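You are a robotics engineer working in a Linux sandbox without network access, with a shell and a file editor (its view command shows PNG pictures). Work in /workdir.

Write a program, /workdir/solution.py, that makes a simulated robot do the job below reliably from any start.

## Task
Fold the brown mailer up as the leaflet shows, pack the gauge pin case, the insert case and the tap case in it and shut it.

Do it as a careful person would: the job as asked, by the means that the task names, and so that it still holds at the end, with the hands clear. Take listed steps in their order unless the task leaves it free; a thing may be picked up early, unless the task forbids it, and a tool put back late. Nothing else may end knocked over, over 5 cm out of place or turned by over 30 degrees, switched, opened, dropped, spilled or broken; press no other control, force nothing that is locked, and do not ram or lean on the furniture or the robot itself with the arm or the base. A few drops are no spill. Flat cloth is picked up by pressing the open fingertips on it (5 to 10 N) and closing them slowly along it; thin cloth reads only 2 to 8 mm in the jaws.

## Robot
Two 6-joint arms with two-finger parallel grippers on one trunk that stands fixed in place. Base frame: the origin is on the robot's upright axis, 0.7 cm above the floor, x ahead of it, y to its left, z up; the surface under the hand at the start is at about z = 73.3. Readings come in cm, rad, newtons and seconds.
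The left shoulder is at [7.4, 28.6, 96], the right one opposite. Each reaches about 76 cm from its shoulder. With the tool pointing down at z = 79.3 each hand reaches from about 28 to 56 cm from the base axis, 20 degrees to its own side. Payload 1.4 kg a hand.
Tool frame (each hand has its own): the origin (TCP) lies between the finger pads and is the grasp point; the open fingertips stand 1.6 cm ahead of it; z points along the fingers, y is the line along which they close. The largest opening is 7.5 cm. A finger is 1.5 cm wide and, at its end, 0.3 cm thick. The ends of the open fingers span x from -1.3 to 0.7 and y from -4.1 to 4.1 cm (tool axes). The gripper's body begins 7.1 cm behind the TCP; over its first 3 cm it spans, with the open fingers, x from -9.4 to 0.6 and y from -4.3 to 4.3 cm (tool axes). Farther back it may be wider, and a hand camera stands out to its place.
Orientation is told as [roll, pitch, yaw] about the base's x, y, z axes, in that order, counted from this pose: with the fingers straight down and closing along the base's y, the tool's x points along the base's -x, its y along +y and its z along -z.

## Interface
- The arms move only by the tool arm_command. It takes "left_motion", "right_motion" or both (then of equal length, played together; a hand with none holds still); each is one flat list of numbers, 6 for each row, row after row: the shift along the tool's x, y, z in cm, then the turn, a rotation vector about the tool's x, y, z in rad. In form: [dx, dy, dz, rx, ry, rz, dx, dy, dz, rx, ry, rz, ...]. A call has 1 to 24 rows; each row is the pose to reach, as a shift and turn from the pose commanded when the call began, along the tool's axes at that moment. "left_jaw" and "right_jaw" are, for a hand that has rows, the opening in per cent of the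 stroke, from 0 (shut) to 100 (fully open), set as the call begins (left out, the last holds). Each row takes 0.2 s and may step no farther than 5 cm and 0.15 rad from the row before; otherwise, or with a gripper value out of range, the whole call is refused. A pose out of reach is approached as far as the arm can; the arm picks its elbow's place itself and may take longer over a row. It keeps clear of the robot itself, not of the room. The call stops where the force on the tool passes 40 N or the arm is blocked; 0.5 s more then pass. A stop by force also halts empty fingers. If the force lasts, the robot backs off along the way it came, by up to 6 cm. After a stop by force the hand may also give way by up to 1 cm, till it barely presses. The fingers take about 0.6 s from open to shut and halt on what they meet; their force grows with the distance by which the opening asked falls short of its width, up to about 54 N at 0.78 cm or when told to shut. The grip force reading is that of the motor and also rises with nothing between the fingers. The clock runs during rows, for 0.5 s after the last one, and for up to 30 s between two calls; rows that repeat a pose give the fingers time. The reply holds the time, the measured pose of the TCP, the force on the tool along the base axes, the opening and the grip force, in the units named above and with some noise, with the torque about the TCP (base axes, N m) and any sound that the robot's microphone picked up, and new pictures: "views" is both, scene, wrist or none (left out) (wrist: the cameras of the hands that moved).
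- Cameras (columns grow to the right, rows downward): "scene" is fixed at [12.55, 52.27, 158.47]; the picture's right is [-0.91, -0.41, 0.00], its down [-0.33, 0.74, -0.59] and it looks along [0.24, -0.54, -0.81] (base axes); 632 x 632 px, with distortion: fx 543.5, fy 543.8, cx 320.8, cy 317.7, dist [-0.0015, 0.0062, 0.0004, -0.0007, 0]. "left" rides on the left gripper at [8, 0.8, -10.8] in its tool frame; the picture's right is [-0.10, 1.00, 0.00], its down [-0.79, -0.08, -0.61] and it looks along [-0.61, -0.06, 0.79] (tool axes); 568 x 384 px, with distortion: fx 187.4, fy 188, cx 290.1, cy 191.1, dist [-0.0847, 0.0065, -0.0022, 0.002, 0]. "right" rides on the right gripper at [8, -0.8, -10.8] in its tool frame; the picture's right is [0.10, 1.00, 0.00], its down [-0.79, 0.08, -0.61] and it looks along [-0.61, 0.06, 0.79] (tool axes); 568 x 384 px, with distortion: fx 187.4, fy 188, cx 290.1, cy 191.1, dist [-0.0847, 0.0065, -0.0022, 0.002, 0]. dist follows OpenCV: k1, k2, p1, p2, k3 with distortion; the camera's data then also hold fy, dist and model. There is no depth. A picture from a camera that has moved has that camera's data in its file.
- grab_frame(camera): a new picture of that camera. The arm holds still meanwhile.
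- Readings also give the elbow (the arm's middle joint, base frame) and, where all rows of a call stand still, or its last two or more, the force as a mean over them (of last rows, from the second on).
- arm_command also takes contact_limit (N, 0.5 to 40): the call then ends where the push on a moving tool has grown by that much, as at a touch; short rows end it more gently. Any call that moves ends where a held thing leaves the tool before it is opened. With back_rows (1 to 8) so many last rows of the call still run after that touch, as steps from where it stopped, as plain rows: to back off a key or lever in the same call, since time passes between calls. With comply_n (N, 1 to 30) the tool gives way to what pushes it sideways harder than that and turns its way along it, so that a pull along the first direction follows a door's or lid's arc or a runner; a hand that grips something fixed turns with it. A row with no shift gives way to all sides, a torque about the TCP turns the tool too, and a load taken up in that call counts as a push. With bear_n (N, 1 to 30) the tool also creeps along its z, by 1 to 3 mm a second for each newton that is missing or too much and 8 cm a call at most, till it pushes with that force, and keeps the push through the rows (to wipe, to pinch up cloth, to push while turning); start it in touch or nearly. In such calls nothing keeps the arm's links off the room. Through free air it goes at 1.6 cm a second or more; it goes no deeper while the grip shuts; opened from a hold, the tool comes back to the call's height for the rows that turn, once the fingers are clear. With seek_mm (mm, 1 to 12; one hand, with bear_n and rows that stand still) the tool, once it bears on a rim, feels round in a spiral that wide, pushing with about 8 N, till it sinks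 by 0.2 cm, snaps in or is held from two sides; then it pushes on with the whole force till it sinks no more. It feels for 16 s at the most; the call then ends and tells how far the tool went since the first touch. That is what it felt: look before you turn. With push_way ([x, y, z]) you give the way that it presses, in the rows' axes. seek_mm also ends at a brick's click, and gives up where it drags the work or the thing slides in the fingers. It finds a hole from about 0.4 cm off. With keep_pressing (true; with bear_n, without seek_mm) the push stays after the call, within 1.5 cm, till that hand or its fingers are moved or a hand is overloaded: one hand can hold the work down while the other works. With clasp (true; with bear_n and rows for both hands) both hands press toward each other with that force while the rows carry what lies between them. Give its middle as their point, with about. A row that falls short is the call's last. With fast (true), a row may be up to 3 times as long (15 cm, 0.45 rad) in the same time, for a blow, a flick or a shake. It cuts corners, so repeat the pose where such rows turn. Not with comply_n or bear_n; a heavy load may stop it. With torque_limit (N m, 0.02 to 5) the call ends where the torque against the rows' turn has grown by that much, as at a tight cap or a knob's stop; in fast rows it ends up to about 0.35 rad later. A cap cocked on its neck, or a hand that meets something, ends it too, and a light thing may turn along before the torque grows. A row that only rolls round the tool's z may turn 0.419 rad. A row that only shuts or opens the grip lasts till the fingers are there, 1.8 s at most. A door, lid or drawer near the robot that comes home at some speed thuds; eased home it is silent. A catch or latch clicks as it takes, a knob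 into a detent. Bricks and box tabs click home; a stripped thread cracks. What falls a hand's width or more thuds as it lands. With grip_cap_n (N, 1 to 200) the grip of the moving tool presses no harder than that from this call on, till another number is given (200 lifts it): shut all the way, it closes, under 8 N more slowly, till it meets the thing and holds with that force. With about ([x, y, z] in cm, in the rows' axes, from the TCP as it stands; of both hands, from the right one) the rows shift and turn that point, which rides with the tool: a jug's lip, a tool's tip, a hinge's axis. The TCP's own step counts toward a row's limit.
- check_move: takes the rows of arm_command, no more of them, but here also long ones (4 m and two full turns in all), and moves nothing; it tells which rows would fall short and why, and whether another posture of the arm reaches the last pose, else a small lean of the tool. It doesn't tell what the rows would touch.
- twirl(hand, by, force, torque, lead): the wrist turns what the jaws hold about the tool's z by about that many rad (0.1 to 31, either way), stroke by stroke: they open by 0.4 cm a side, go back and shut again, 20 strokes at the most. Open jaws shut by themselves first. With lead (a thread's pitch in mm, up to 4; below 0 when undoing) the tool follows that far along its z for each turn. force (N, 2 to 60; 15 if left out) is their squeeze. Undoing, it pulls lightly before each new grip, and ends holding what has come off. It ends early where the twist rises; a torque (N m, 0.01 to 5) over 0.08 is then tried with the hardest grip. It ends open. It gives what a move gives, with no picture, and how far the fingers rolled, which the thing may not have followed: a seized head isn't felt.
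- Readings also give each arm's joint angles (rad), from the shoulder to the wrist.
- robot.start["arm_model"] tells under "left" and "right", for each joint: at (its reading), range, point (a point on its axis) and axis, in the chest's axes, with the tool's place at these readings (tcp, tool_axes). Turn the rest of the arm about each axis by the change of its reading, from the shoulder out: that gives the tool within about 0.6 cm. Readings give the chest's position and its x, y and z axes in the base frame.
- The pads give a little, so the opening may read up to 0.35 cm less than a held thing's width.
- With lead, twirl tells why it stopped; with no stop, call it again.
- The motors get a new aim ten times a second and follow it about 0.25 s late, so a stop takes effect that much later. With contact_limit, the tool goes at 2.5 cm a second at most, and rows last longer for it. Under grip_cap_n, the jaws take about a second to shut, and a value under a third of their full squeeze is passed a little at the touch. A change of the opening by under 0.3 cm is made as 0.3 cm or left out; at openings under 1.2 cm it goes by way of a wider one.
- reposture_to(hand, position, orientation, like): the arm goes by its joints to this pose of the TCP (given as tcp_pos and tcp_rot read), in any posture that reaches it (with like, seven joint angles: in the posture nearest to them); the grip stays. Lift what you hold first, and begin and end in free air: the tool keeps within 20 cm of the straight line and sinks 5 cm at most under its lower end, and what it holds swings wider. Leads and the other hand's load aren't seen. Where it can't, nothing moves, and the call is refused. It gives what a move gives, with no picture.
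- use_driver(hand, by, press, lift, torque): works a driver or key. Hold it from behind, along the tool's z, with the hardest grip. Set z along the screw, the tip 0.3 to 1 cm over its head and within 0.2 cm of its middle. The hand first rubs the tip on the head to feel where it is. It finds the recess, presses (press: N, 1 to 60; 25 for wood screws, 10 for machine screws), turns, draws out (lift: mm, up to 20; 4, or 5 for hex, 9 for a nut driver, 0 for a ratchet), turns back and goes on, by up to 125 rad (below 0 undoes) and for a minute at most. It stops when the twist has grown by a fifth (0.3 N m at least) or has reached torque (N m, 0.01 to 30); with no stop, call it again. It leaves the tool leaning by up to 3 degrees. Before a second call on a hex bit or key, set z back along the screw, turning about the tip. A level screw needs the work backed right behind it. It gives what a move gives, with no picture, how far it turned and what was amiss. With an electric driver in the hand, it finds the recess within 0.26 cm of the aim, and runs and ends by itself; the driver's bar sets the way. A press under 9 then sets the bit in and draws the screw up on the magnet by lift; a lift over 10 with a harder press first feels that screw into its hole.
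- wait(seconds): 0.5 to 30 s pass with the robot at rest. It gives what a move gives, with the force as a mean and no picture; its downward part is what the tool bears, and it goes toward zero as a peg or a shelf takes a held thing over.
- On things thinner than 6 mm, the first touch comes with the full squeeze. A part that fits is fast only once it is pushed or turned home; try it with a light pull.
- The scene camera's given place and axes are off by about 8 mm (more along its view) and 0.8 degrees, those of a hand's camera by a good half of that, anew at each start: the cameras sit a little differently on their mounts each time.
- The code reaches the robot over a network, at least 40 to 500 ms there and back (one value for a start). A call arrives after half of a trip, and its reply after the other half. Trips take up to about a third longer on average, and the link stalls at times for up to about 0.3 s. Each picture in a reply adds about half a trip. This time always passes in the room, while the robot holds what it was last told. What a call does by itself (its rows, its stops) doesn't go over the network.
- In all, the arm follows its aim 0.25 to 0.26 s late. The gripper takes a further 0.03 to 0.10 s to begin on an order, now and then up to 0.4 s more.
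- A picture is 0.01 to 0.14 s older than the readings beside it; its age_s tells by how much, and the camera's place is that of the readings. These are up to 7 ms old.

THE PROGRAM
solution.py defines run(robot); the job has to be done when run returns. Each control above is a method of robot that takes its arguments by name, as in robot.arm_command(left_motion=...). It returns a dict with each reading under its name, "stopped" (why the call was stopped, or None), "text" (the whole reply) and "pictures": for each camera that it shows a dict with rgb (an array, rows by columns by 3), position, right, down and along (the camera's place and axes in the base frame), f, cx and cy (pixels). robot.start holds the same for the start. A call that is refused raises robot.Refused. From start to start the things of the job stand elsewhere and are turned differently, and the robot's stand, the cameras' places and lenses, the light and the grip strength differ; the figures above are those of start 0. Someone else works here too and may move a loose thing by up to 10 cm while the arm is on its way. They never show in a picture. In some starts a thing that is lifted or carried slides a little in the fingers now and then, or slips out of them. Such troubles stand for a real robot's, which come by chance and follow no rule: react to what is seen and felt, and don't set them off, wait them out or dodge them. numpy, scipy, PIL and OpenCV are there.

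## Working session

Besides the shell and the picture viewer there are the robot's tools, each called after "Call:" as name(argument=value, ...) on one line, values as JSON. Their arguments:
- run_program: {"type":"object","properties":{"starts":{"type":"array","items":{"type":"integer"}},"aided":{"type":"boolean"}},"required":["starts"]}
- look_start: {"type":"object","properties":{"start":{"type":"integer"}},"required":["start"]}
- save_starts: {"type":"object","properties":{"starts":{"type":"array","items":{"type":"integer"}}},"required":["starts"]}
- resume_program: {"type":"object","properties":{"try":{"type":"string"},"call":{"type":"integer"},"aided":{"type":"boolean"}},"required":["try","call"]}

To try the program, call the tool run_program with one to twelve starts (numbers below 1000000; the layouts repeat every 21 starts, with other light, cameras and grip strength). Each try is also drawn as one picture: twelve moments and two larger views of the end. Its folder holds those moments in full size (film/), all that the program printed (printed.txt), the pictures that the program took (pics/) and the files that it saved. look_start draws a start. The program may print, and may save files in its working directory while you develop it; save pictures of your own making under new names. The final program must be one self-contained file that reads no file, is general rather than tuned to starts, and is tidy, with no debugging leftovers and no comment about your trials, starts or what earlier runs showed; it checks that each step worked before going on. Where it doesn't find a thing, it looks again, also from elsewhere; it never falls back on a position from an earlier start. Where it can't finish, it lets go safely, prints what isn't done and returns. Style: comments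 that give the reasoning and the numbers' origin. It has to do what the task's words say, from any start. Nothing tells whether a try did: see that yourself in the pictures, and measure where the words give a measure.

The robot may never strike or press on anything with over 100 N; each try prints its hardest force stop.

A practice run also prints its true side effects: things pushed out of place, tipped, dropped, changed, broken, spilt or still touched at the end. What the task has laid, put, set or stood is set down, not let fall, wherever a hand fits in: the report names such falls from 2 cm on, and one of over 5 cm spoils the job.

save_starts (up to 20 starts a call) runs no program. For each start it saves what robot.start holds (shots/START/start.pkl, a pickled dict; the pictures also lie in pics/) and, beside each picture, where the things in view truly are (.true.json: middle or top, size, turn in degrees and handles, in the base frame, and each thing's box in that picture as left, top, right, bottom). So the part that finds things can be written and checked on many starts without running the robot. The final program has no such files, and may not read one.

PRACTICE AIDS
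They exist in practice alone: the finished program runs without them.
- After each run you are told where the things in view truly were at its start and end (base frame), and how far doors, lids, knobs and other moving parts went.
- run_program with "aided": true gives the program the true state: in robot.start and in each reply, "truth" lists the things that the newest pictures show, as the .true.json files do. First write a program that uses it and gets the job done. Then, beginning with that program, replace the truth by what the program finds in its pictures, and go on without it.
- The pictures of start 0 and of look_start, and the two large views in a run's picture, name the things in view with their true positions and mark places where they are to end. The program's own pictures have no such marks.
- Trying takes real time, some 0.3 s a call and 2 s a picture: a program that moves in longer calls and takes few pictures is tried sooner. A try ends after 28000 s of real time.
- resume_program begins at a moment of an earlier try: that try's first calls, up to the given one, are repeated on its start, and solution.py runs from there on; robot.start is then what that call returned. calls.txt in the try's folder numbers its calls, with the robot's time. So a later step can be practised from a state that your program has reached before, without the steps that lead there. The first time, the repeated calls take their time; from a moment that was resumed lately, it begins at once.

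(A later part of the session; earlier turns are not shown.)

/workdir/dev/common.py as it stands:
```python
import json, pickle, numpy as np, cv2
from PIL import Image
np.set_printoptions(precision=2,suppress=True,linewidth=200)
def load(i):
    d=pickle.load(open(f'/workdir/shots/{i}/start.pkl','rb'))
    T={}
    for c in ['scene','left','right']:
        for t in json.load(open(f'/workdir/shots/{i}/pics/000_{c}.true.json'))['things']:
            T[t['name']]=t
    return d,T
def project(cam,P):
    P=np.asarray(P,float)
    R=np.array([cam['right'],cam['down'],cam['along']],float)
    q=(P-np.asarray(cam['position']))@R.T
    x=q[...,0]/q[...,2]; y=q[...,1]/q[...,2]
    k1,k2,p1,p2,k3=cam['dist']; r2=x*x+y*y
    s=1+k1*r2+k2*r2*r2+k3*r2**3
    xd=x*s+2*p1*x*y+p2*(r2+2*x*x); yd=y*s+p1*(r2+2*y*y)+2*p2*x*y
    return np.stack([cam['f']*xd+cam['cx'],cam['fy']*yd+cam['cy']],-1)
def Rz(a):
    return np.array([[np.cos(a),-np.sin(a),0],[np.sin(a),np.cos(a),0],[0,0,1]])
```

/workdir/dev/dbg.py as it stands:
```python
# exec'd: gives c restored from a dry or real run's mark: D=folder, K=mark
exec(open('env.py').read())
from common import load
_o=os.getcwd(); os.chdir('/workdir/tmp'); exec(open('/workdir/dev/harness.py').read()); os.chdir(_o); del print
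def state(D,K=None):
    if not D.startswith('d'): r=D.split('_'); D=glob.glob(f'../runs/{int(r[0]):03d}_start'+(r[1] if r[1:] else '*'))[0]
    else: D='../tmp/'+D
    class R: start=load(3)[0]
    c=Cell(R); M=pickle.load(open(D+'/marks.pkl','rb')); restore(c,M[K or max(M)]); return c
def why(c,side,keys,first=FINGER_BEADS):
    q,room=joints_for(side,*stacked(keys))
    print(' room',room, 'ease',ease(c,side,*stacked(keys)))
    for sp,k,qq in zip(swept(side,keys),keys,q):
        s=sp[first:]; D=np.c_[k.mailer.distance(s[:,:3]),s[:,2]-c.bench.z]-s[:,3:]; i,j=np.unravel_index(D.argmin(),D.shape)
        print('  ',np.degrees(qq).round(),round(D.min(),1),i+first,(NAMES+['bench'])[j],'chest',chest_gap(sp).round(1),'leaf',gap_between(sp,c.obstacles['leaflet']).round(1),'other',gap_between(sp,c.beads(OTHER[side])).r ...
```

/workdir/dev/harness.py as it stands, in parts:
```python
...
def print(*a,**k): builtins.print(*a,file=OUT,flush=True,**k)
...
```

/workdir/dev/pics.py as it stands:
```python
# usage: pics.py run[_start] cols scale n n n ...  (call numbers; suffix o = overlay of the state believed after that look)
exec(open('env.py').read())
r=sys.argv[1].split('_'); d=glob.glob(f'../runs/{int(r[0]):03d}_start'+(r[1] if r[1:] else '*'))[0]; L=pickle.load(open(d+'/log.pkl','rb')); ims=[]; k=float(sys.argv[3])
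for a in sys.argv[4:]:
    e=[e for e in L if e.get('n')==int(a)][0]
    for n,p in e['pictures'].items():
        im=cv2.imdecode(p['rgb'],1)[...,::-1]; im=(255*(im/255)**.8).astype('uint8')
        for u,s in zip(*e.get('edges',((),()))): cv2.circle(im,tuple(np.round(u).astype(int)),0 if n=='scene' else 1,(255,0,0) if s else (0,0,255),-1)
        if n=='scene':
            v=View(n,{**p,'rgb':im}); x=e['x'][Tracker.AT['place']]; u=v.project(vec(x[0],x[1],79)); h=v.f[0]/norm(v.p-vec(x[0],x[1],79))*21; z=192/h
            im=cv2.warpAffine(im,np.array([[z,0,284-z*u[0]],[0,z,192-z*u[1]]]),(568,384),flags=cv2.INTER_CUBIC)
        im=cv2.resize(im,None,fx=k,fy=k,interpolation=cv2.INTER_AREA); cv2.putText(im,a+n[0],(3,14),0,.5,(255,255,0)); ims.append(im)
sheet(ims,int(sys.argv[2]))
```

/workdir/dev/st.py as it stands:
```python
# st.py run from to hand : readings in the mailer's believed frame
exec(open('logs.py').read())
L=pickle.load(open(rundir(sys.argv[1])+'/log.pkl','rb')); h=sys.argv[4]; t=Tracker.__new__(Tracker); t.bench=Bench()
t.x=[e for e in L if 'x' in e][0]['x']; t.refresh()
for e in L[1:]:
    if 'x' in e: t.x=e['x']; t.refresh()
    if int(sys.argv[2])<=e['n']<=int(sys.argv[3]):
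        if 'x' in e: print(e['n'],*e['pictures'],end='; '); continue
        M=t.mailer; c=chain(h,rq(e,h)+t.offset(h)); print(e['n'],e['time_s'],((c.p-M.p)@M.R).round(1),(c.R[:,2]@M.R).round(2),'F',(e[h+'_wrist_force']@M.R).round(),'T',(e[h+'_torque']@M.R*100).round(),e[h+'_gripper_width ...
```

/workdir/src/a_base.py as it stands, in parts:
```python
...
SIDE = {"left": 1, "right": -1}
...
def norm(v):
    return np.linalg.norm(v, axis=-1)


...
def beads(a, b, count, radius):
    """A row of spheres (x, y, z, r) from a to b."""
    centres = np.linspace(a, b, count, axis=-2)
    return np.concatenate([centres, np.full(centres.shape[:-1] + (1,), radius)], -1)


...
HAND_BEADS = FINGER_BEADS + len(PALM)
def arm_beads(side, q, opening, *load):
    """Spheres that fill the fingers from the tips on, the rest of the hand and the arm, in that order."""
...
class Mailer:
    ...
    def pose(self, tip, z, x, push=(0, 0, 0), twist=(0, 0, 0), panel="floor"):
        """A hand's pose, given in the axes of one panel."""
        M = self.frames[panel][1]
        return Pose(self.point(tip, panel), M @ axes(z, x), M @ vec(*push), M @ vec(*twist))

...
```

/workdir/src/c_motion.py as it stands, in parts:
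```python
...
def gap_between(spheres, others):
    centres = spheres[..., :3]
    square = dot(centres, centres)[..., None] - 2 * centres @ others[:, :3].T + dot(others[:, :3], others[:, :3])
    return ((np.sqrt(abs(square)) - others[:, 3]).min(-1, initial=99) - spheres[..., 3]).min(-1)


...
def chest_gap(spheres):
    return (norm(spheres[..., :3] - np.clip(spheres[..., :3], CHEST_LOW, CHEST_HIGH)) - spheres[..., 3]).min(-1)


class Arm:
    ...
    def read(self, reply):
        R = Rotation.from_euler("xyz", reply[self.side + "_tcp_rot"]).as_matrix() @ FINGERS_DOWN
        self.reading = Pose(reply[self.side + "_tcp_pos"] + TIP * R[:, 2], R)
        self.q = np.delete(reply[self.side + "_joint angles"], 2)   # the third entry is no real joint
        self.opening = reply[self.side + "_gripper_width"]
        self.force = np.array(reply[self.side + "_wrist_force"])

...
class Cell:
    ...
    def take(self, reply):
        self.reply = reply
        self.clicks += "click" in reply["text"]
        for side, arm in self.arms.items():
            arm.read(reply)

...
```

```bash
cd /workdir/dev; python3 st.py 63_113 574 598 right | cut -c1-200; python3 - <<'EOF'
import pickle
L=pickle.load(open('../runs/063_start113/log.pkl','rb'))
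for e in L:
    if 556<=e.get('n',0)<=606 and e.get('truth'):
        print(e['n'],[(t['name'][:12],t.get('centre'),t.get('turn_deg',t.get('turn'))) for t in e['truth'] if t['name'] in('brown mailer','gauge pin case')])
EOF
python3 pics.py 63_113 3 0.8 578 579 580 581 582 583 584 603 604 605
```

```text
574 942.6 [36.6  9.   3. ] [ 0.09  0.52 -0.85] F [ 0.  1. -5.] T [ 8. -5. -2.] 4.36 [-0.12  0.58  1.93 -0.01  1.57 -0.  ]
575 943.7 [36.5  8.9  6.2] [ 0.08  0.52 -0.85] F [-1.  1. -5.] T [ 5. -7. -1.] 4.36 [-0.12  0.5   1.9   0.09  1.57 -0.  ]
576 947.3 [18.5 -4.7  6.2] [ 0.17  0.52 -0.84] F [-2.  4. -3.] T [-12.   2.   9.] 4.36 [0.56 0.23 2.29 0.12 1.99 0.34]
577 948.5 [18.5 -2.   3.8] [ 0.18  0.53 -0.83] F [ 1. -5.  1.] T [-3. -5. -5.] 4.36 [0.52 0.37 2.24 0.01 1.98 0.31]
578 left; 579 right; 580 scene; 581 949.9 [18.6 -1.8  3.8] [ 0.17  0.54 -0.82] F [-2.  1. -2.] T [-2. -1. -3.] 4.36 [ 0.52  0.37  2.24 -0.    1.98  0.3 ]
582 950.9 [19.  -2.   3.7] [ 0.18  0.53 -0.83] F [-3.  4. -5.] T [-1.  6. -2.] 4.36 [0.51 0.36 2.25 0.   1.98 0.3 ]
583 951.9 [19.  -1.9  4. ] [ 0.18  0.54 -0.82] F [-0.  0. -6.] T [3. 4. 6.] 4.36 [0.51 0.36 2.25 0.   1.98 0.3 ]
584 952.9 [18.7 -1.8  4.2] [ 0.18  0.54 -0.82] F [ 1.  1. -6.] T [4. 6. 7.] 4.36 [0.52 0.35 2.25 0.01 1.98 0.3 ]
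585 953.9 [18.8 -1.8  4.2] [ 0.18  0.54 -0.82] F [ 1. -1. -7.] T [4. 3. 7.] 4.36 [0.51 0.35 2.25 0.01 1.98 0.3 ]
586 957.8 [4.6 0.1 7.6] [ 0.19  0.54 -0.82] F [ 5. -5. -1.] T [10.  5. -7.] 4.36 [0.79 0.62 1.64 0.5  2.09 0.6 ]
587 958.8 [4.6 0.2 7.8] [ 0.18  0.54 -0.82] F [-5.  4. -2.] T [ 0. -5. -6.] 4.36 [0.79 0.61 1.64 0.5  2.09 0.59]
588 962.0 [3.3 2.4 6.8] [ 0.12  0.63 -0.76] F [-4. -3. 11.] T [-16.   8.  -5.] 4.36 [0.79 0.62 1.71 0.27 2.11 0.57]
589 963.0 [3.2 2.4 6.7] [ 0.12  0.63 -0.77] F [ 2. -6. 17.] T [-27.   7.  13.] 4.38 [0.79 0.62 1.71 0.27 2.11 0.57]
590 964.0 [3.2 2.4 6.7] [ 0.12  0.63 -0.77] F [ 2. -6. 16.] T [-24.   8.  12.] 4.36 [0.79 0.62 1.71 0.27 2.11 0.57]
591 965.0 [3.1 2.4 6.7] [ 0.12  0.63 -0.76] F [ 2. -6. 16.] T [-31.  13.  17.] 4.36 [0.79 0.62 1.71 0.27 2.11 0.57]
592 966.0 [3.1 2.4 6.7] [ 0.12  0.63 -0.76] F [ 2. -6. 16.] T [-27.  13.  16.] 4.36 [0.79 0.62 1.71 0.27 2.11 0.57]
593 967.0 [2.8 3.4 6.4] [ 0.11  0.66 -0.75] F [ 4. -6. 18.] T [-27.  14.  16.] 4.38 [0.78 0.64 1.71 0.21 2.12 0.57]
594 968.6 [2.4 4.1 6.3] [ 0.1   0.67 -0.73] F [ 0. -3. 14.] T [-8.  9. 14.] 5.06 [0.78 0.65 1.71 0.16 2.12 0.58]
595 971.5 [4.8 0.6 8.2] [ 0.19  0.56 -0.8 ] F [ 1.  1. -3.] T [ 9.  6. -1.] 5.08 [0.79 0.6  1.65 0.48 2.11 0.6 ]
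596 973.2 [4.9 0.6 8.2] [ 0.19  0.56 -0.8 ] F [ 1.  1. -4.] T [ 6. -1. -0.] 5.08 [0.79 0.6  1.65 0.48 2.11 0.6 ]
597 974.5 [ 4.4 -2.6  8.8] [ 0.18  0.57 -0.8 ] F [-6.  4. -1.] T [-9. -5.  9.] 5.08 [0.85 0.52 1.75 0.48 2.13 0.67]
598 979.9 [-18.1 -12.9  28.8] [-0.49  0.22 -0.84] F [ 7. -2. -4.] T [ 4.  8. -6.] 7.48 [ 1.2   0.74  0.59  1.14  1.58 -0.74]
556 [('brown mailer', [43.6, 0.7, 74.3], None), ('gauge pin ca', [54.4, -35.9, 74.9], None)]
557 [('brown mailer', [43.6, 0.7, 74.2], None), ('gauge pin ca', [54.4, -35.9, 74.9], None)]
558 [('brown mailer', [43.6, 0.7, 74.2], None), ('gauge pin ca', [54.4, -35.9, 74.9], None)]
559 [('brown mailer', [43.6, 0.7, 74.2], None), ('gauge pin ca', [54.4, -35.9, 74.9], None)]
560 [('brown mailer', [43.6, 0.7, 74.2], None), ('gauge pin ca', [54.4, -35.9, 74.9], None)]
561 [('brown mailer', [43.6, 0.7, 74.2], None), ('gauge pin ca', [54.4, -35.9, 74.9], None)]
562 [('brown mailer', [43.6, 0.7, 74.2], None), ('gauge pin ca', [54.4, -35.9, 74.9], None)]
563 [('brown mailer', [43.6, 0.7, 74.2], None), ('gauge pin ca', [54.4, -35.9, 74.9], None)]
564 [('brown mailer', [43.6, 0.7, 74.2], None), ('gauge pin ca', [54.4, -35.9, 74.9], None)]
565 [('brown mailer', [43.6, 0.7, 74.2], None), ('gauge pin ca', [54.4, -35.9, 74.9], None)]
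566 [('brown mailer', [43.6, 0.7, 74.2], None), ('gauge pin ca', [54.4, -35.9, 74.9], None)]
567 [('brown mailer', [43.6, 0.7, 74.2], None), ('gauge pin ca', [54.4, -35.9, 74.9], None)]
568 [('brown mailer', [43.6, 0.7, 74.2], None), ('gauge pin ca', [54.4, -35.9, 74.9], None)]
569 [('brown mailer', [43.6, 0.7, 74.2], None), ('gauge pin ca', [54.4, -35.9, 74.9], None)]
570 [('brown mailer', [43.6, 0.7, 74.2], None), ('gauge pin ca', [54.4, -35.9, 74.9], None)]
571 [('brown mailer', [43.6, 0.7, 74.2], None), ('gauge pin ca', [54.4, -35.9, 74.9], None)]
572 [('brown mailer', [43.6, 0.7, 74.2], None), ('gauge pin ca', [54.4, -35.8, 74.9], None)]
573 [('brown mailer', [43.6, 0.7, 74.2], None), ('gauge pin ca', [53.5, -35.7, 77.0], None)]
574 [('brown mailer', [43.6, 0.7, 74.2], None), ('gauge pin ca', [53.3, -35.6, 77.0], None)]
575 [('brown mailer', [43.6, 0.7, 74.2], None), ('gauge pin ca', [53.2, -35.5, 80.1], None)]
576 [('brown mailer', [43.6, 0.7, 74.2], None), ('gauge pin ca', [39.4, -18.0, 80.1], None)]
577 [('brown mailer', [43.6, 0.7, 74.2], None), ('gauge pin ca', [42.1, -17.7, 77.8], None)]
578 [('brown mailer', [43.6, 0.7, 74.2], None), ('gauge pin ca', [42.2, -17.7, 77.9], None)]
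579 [('brown mailer', [43.6, 0.7, 74.2], None), ('gauge pin ca', [42.2, -17.7, 77.9], None)]
580 [('brown mailer', [43.6, 0.7, 74.2], None), ('gauge pin ca', [42.2, -17.6, 77.9], None)]
581 [('brown mailer', [43.6, 0.7, 74.2], None), ('gauge pin ca', [42.3, -17.8, 77.7], None)]
582 [('brown mailer', [43.6, 0.7, 74.2], None), ('gauge pin ca', [42.1, -18.3, 77.6], None)]
583 [('brown mailer', [43.6, 0.7, 74.2], None), ('gauge pin ca', [42.2, -18.2, 77.9], None)]
584 [('brown mailer', [43.6, 0.7, 74.2], None), ('gauge pin ca', [42.3, -18.1, 78.0], None)]
585 [('brown mailer', [43.6, 0.7, 74.2], None), ('gauge pin ca', [42.3, -18.1, 78.1], None)]
586 [('brown mailer', [43.8, 8.0, 74.2], None), ('gauge pin ca', [43.9, -3.9, 81.5], None)]
587 [('brown mailer', [43.8, 8.0, 74.2], None), ('gauge pin ca', [43.9, -3.9, 81.5], None)]
588 [('brown mailer', [46.2, 9.4, 74.2], None), ('gauge pin ca', [46.3, -2.5, 81.1], None)]
589 [('brown mailer', [46.2, 9.4, 74.2], None), ('gauge pin ca', [46.3, -2.5, 81.1], None)]
590 [('brown mailer', [46.2, 9.4, 74.2], None), ('gauge pin ca', [46.3, -2.5, 81.1], None)]
591 [('brown mailer', [46.2, 9.4, 74.2], None), ('gauge pin ca', [46.3, -2.5, 81.1], None)]
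592 [('brown mailer', [46.2, 9.4, 74.2], None), ('gauge pin ca', [46.3, -2.5, 81.1], None)]
593 [('brown mailer', [47.4, 9.8, 74.2], None), ('gauge pin ca', [47.3, -2.2, 81.0], None)]
594 [('brown mailer', [48.1, 10.2, 74.2], None), ('gauge pin ca', [48.0, -2.0, 74.9], None)]
595 [('brown mailer', [45.4, 8.6, 74.2], None), ('gauge pin ca', [47.6, -3.6, 74.9], None)]
596 [('brown mailer', [45.4, 8.6, 74.2], None), ('gauge pin ca', [47.6, -3.6, 74.9], None)]
597 [('brown mailer', [45.4, 8.6, 74.2], None), ('gauge pin ca', [47.6, -3.6, 74.9], None)]
598 [('brown mailer', [45.4, 8.6, 74.2], None), ('gauge pin ca', [47.6, -3.6, 74.9], None)]
599 [('brown mailer', [45.4, 8.6, 74.2], None), ('gauge pin ca', [47.6, -3.6, 74.9], None)]
600 [('brown mailer', [45.4, 8.6, 74.2], None), ('gauge pin ca', [47.6, -3.6, 74.9], None)]
601 [('brown mailer', [45.4, 8.6, 74.2], None), ('gauge pin ca', [47.6, -3.6, 74.9], None)]
602 [('brown mailer', [45.4, 8.6, 74.2], None), ('gauge pin ca', [47.6, -3.6, 74.9], None)]
603 [('brown mailer', [45.4, 8.6, 74.2], None), ('gauge pin ca', [47.6, -3.6, 74.9], None)]
604 [('brown mailer', [45.4, 8.6, 74.2], None), ('gauge pin ca', [47.6, -3.6, 74.9], None)]
605 [('brown mailer', [45.4, 8.6, 74.2], None), ('gauge pin ca', [47.6, -3.6, 74.9], None)]
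606 [('brown mailer', [45.4, 8.6, 74.2], None), ('gauge pin ca', [47.6, -3.6, 74.9], None)]
```

View /workdir/tmp/a.png

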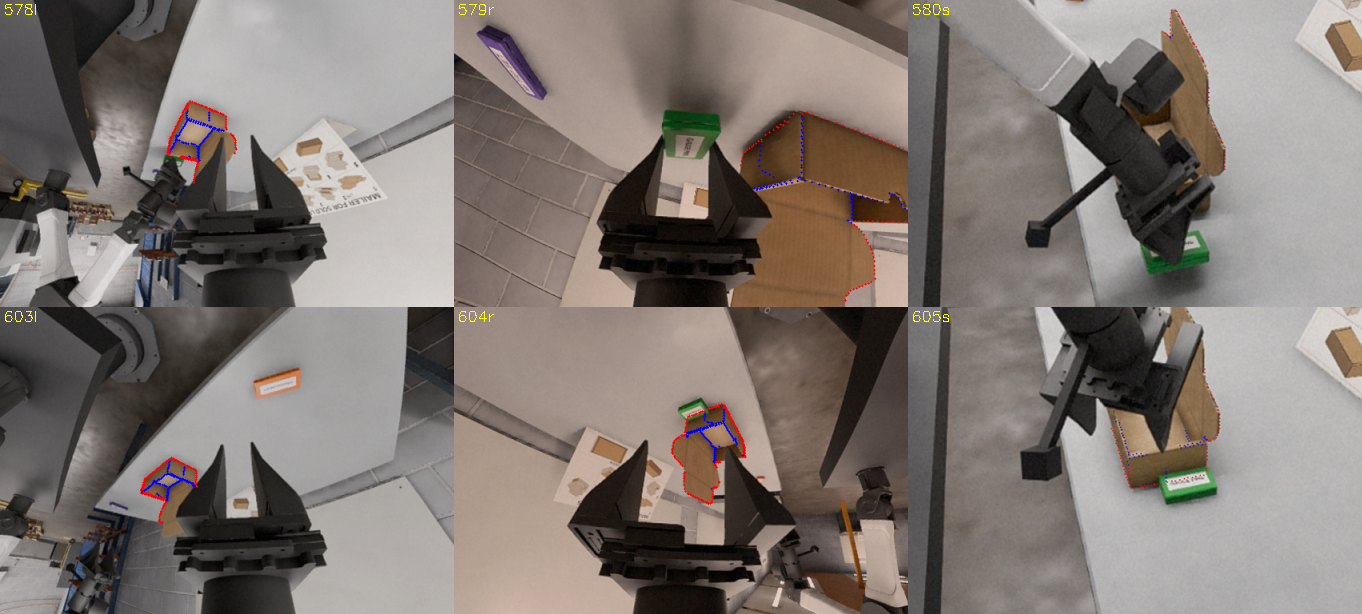

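```bash
cd /workdir/dev; awk '/MARK 696/{p=1} p' ../runs/063_start111/out.txt | grep -v "TROUBLE\|!!" | cut -c1-150 | head -8; python3 st.py 63_111 712 727 right | cut -c1-200; python3 st.py 63_111 714 716 left | cut -c1-200; cat > t.py <<'EOF'
exec(open('dbg.py').read())
for D,K,n in (('63_113',561,599),('63_112',524,582),('63_111',696,716),('63_111',696,719)):
    c=state(D,K); r=D.split('_'); L={e.get('n',0):e for e in pickle.load(open(f'../runs/0{r[0]}_start{r[1]}/log.pkl','rb'))}; c.take(L[n])
    A,B=(arm_beads(s,c.arms[s].q,7.5) for s in SIDE); G=norm(A[:,None,:3]-B[:,:3])-A[:,3:]-B[:,3]; i,j=np.unravel_index(G.argmin(),G.shape)
    print(D,n,G.min().round(1),i-HAND_BEADS,j-HAND_BEADS,A[i].round(),B[j].round(),'with offsets',gap_between(c.beads('left'),c.beads('right')).round(1), 'chest',chest_gap(B).round(1),'leaf',gap_between(B,c.obstacles['leaflet']).round(1),c.pose('right').p)
    if n>700: print(L[n]['text'][:300])
EOF
python3 t.py
```

```text
== MARK 696 pack the insert case t 1244.5 cpu 76
  carry right {'lift': 1.5, 'slant': 75, 'along': -4, 'camera': 1} [  44.      0.   -130.01] goal [  44.      0.   -130.01]
    706 r carried at [-6.   2.3  3.8] err [-0.1  0.2  0.4] [ 1.  0. -0.] F [-1.  1.  2.] T [-25. -13.   5.] w 0.26
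  >> 712 carried 0.74 [43.9  0.2 74.3] -131 | 43.9 0.2 74.5 -131.0 0 FW=90/90 BW=88/90 RFE=91/90? RBE=95/90 ROW=88/90 RWT=86/86 RIW=93/93 RLW=-10/-11?
  pack {'name': 'tap case', 'slant': 25, 'side': 'right', 'yaw': 0}
  pick tap case right {'slant': 25, 'flip': 3.141592653589793, 'tilt': 0, 'room': 2.6}
pack the tap case: the right hand was stopped on its way
pack the tap case: the right hand was stopped on its way
712 scene; 713 1277.0 [-3.3 -5.2  7.7] [-0.27  0.   -0.96] F [-10.   0.  -1.] T [-2.  7.  3.] 2.57 [ 0.78  0.94  1.    0.92  1.53 -0.13]
714 1278.5 [-3.5 -5.  11.1] [-0.28  0.01 -0.96] F [-0. -1. -3.] T [-3.  4.  9.] 2.57 [ 0.78  0.93  0.9   1.03  1.54 -0.13]
715 1284.1 [-7.8  3.9 29.8] [-0.67 -0.03 -0.74] F [-1. -0. -0.] T [-3. -3. -7.] 5.15 [ 0.57  1.04  0.03  1.36  1.32 -0.24]
716 1290.1 [ 9.8 30.7 20.4] [-0.39  0.26 -0.88] F [ 2. -2. -1.] T [-0. -3.  1.] 5.15 [ 0.02  1.2   0.01  1.46  1.42 -0.17]
717 1291.9 [ 9.8 30.7 20.5] [-0.39  0.26 -0.88] F [ 2. -2. -2.] T [ 1. -0. -1.] 5.15 [ 0.02  1.2   0.01  1.46  1.42 -0.17]
718 1293.3 [ 9.2 29.5 21. ] [-0.39  0.24 -0.89] F [-0.  0. -2.] T [ 2.  2. -3.] 5.15 [ 0.04  1.16  0.07  1.45  1.42 -0.19]
719 1299.5 [ 3.3 19.6 25.6] [-0.46  0.15 -0.87] F [ 1. -1.  0.] T [ 1. -1. -2.] 5.15 [ 0.26  1.08  0.04  1.54  1.41 -0.35]
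720 1300.9 [ 3.3 19.5 26.2] [-0.47  0.15 -0.87] F [ 5. -3. -7.] T [-7. -6. -7.] 5.15 [ 0.26  1.06  0.06  1.53  1.41 -0.35]
721 1302.3 [ 3.2 19.3 26.8] [-0.48  0.16 -0.86] F [ 5. -2. -6.] T [ -1.   0. -11.] 5.15 [ 0.26  1.05  0.05  1.53  1.41 -0.36]
722 1303.8 [ 3.2 19.2 27.3] [-0.48  0.16 -0.86] F [ 2. -2. -5.] T [-1.  0. -6.] 5.15 [ 0.27  1.03  0.07  1.53  1.41 -0.36]
723 1305.4 [ 3.3 19.  28.6] [-0.5   0.17 -0.85] F [ 1.  0. -3.] T [  3.   1. -10.] 5.15 [ 0.27  1.02  0.04  1.54  1.4  -0.38]
724 1311.2 [15.5  9.1 26.1] [-0.45  0.08 -0.89] F [-3.  2.  2.] T [-3. -1. -8.] 5.15 [ 0.3   0.1   1.58  1.02  1.38 -0.52]
725 1312.9 [19.2  6.5 23.6] [-0.43  0.05 -0.9 ] F [-3.  4.  1.] T [-0. -9. -8.] 5.15 [ 0.31 -0.05  1.82  0.96  1.37 -0.55]
726 1314.1 [19.4  6.3 23. ] [-0.43  0.05 -0.9 ] F [-3.  4.  2.] T [-3. -6. -8.] 5.15 [ 0.31 -0.05  1.85  0.94  1.36 -0.56]
727 left; 
714 1278.5 [-17.1 -22.1  23.2] [-0.01  0.38 -0.92] F [-4.  3.  3.] T [-3. -4. -7.] 4.69 [ 0.04 -0.01  1.8   1.04  1.32 -0.72]
715 1284.1 [-17.1 -22.1  23.2] [-0.01  0.38 -0.92] F [-5.  3.  2.] T [-0. -9. -6.] 4.69 [ 0.04 -0.01  1.8   1.04  1.32 -0.72]
716 1290.1 [-17.1 -22.1  23.2] [-0.    0.38 -0.92] F [-0.  0.  0.] T [-2.  1.  3.] 4.69 [ 0.04 -0.01  1.8   1.04  1.32 -0.72]
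63_113 599 3.9 11 -22 [  9.  31. 122.   5.] [ 18.  26. 121.   1.] with offsets 6.0 chest 12.6 leaf 58.1 [ 22.99  21.41 108.03]
63_112 582 1.5 11 -22 [  9.  31. 122.   5.] [ 15.  26. 120.   1.] with offsets 4.4 chest 13.2 leaf 47.4 [ 20.88  21.5  107.38]
63_111 716 43.4 -22 11 [ 37.  20. 107.   1.] [ 33. -30. 105.   5.] with offsets 44.3 chest 8.5 leaf 21.5 [ 61.26 -27.33  94.76]
time_s: 1290.1
left_tcp_pos: [37.29, 27.57, 98.99]
left_tcp_rot: [0.033, -0.401, -0.808]
left_wrist_force: [0.2, 0.2, 0.1]
left_torque: [0.02, 0.01, 0.03]
left_gripper_width: 4.69
left_grasp_force: 0.1
left_joint angles: [0.037, -0.012, 0.0, 1.798, 1.038, 1.319, -0.724]
left_elbow: [7.71, 29.91, 122
63_111 719 27.2 -22 -27 [ 36.  12. 107.   1.] [ 54. -11. 108.   1.] with offsets 28.8 chest 9.6 leaf 21.7 [ 56.98 -15.21  99.93]
time_s: 1299.5
left_tcp_pos: [35.54, 19.56, 98.82]
left_tcp_rot: [-0.003, -0.436, -0.796]
left_wrist_force: [-0.1, 0.5, -0.4]
left_torque: [0.01, -0.02, 0.0]
left_gripper_width: 4.69
left_grasp_force: 0.1
left_joint angles: [0.291, -0.051, 0.0, 1.852, 0.955, 1.361, -0.464]
left_elbow: [6.61, 29.81, 
```

```bash
cd /workdir/dev; for s in 107 106 111 112 115; do echo "## $s"; awk '/^  pry/{p=1} p; /MARK.*pry|TROUBLE/{if(p)exit}' ../runs/063_start$s/out.txt | sed 's/ at \[[^]]*\]//' | cut -c1-130; done
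```

```text
## 107
  pry left {'lean': 12, 'along': -5, 'camera': 1}
    30 l press err [ 0.5  0.  -0.3] [-1. -1. -0.] F [ 3.  2. 20.] T [-12. -11.  17.] w 7.49
    31 l squeeze 9.1 err [ 0.6  0.  -0.3] [-1. -1. -0.] F [-2. -0. 20.] T [ 49. -10.  10.] w 6.96
    32 l roll err [ 0.7  0.2 -0.5] [ 2. -1. -0.] F [-1. -0. 23.] T [101.  -9.  -2.] w 6.93
    33 l roll err [ 0.6  0.2 -0.3] [ 1. -1. -0.] F [-3. -2. 18.] T [ 95. -17. -10.] w 6.93
    34 l roll err [ 0.5  0.3 -0.3] [ 2. -1.  0.] F [ 3. -2. 20.] T [103. -10.  -5.] w 6.86
    35 l roll err [ 0.5  0.4 -0.3] [ 2. -1.  0.] F [ 3. -1. 24.] T [ 97. -15.   7.] w 6.7
    36 l roll err [ 0.5  0.2 -0.4] [ 1. -1.  0.] F [ 0. -1. 23.] T [ 63. -14.  -2.] w 5.87
  !! 37 stopped in row 1 (left hand): the force on the tool passed its limit at 40 N (the readings are from after the stop); the c
pry the front wall up: the left hand was stopped
TROUBLE 10 ['carry_out', 'pry', 'follow']
## 106
  pry left {'lean': 12, 'along': -5, 'camera': -1}
    29 l press err [-0.3 -0.2 -0.1] [-1.  1.  0.] F [ 0.  2. 20.] T [-26.   5. -10.] w 7.48
    30 l squeeze 10.2 err [-0.3 -0.4 -0.1] [-1.  1.  0.] F [ 1. -1. 22.] T [43. 11. -7.] w 6.5
    31 l roll err [-0.4 -0.2 -0.4] [1. 1. 0.] F [ 3. -4. 25.] T [109.   1.   1.] w 6.5
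    32 l roll err [-0.2 -0.2 -0.1] [-0. -0.  0.] F [ 1. -1. 20.] T [100.  -6.  16.] w 6.47
    33 l roll err [-0.2 -0.  -0.2] [1. 0. 0.] F [ 3. -3. 20.] T [94. 10. 12.] w 6.41
    34 l roll err [-0.1 -0.1 -0.3] [-0. -1.  0.] F [ 2. -2. 15.] T [38.  7.  9.] w 5.52
    35 l roll err [-0.3  0.5 -1.2] [1. 0. 1.] F [ 1.  0. 22.] T [28. 10.  9.] w 3.28
  >> 40 0.94 [41.5 -2.6 73.4] -35 | 41.5 -2.6 73.6 -35.0 0 FW=8/8
== MARK 40 pry the front wall up t 67.7 cpu 4
## 111
  pry left {'lean': 12, 'along': 5, 'camera': -1}
    43 l press err [-0.6 -0.2 -0.1] [-1.  1. -0.] F [-0.  2. 21.] T [-34.   4. -15.] w 7.42
    44 l squeeze 10.4 err [-0.7 -0.4 -0.2] [-1.  1. -0.] F [-1. -0. 22.] T [52.  3. -4.] w 6.44
    45 l roll err [-0.9 -0.3 -0.4] [ 1.  2. -0.] F [-0. -2. 26.] T [110.  -6.   0.] w 6.44
    46 l roll err [-0.7 -0.2 -0.2] [-0.  2. -0.] F [-2. -2. 24.] T [104.  -5.   5.] w 6.4
    47 l roll err [-0.7 -0.1 -0.3] [ 0.  2. -0.] F [-1. -2. 24.] T [112.  -6.  -3.] w 6.34
    48 l roll err [-0.7 -0.3 -0.5] [-1.  2. -1.] F [-0. -0. 19.] T [50.  7. -3.] w 4.98
    49 l roll err [-0.6  0.3 -1.3] [1. 2. 0.] F [-0. -0. 18.] T [27.  2.  3.] w 2.74
  >> 54 0.97 [37.5 17.6 74.4] -39 | 37.5 17.5 74.5 -40.0 0 FW=5/7
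== MARK 54 pry the front wall up t 95.4 cpu 6
## 112
  pry left {'lean': 12, 'along': 5, 'camera': 1}
    44 l press err [ 0.5 -0.3 -0. ] [-1. -1.  0.] F [ 1. -0. 22.] T [-21.  -2.  11.] w 7.49
    45 l squeeze 13.1 err [ 0.4 -0.2  0. ] [-1. -1. -0.] F [-0. -2. 24.] T [68. -2. 10.] w 6.59
    46 l roll err [ 0.5 -0.2 -0.1] [ 0. -1. -0.] F [ 1. -4. 25.] T [107.   6.  -8.] w 6.59
    47 l roll err [ 0.5 -0.2 -0.1] [ 0. -1. -0.] F [ 2. -2. 25.] T [106.  -1.  -8.] w 6.57
    48 l roll err [ 0.5 -0.2 -0.1] [-0. -1.  0.] F [ 1. -2. 24.] T [101. -10.  -7.] w 6.42
    49 l roll err [ 0.5 -0.3 -0.1] [-1. -1. -0.] F [-1. -1. 22.] T [65. -9.  3.] w 5.7
    50 l roll err [ 0.4  0.1 -0.9] [ 0. -1. -0.] F [ 0. -2. 18.] T [20. -8. -5.] w 3.44
  >> 55 0.95 [39.1 18.6 74.1] -172 | 39.4 19.1 74.1 -171.0 0 FW=8/7
== MARK 55 pry the front wall up t 90.0 cpu 6
## 115
  pry left {'lean': 12, 'along': -5, 'camera': -1}
    66 l press err [-0.6 -0.4 -0.2] [-1.  1. -0.] F [-2.  1. 21.] T [-24.  30. -14.] w 7.43
    67 l squeeze 14.0 err [-0.6 -0.6 -0.2] [-1.  1. -0.] F [-1. -1. 21.] T [51. 17. -3.] w 5.93
    68 l roll err [-0.6 -0.6 -0.3] [-0.  1. -0.] F [-1. -3. 25.] T [92. 19.  5.] w 5.93
    69 l roll err [-0.5 -0.5 -0.3] [-1.  1. -0.] F [-2. -2. 22.] T [83. 20.  3.] w 5.91
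    70 l roll err [-0.7 -0.5 -0.4] [-1.  2. -1.] F [-1. -2. 21.] T [79. 25.  6.] w 5.57
    71 l roll err [-0.7 -0.5 -0.6] [-0.  2. -1.] F [-3. -3. 21.] T [ 72.  12. -10.] w 5.41
    72 l roll err [-0.7 -0.4 -0.7] [ 0.  2. -1.] F [-2. -4. 21.] T [ 57.   8. -18.] w 5.38
    73 l roll err [-0.7 -0.4 -0.9] [ 1.  2. -1.] F [-2. -4. 20.] T [48. 12. -9.] w 5.38
    74 l roll err [-0.8  0.4 -2.1] [ 2.  2. -1.] F [-3. -4. 17.] T [5. 8. 5.] w 2.32
  >> 79 0.94 [43.6  4.1 74.8] -48 | 44.6 3.8 74.8 -48.0 0 FW=15/17
== MARK 79 pry the front wall up t 117.3 cpu 7
```

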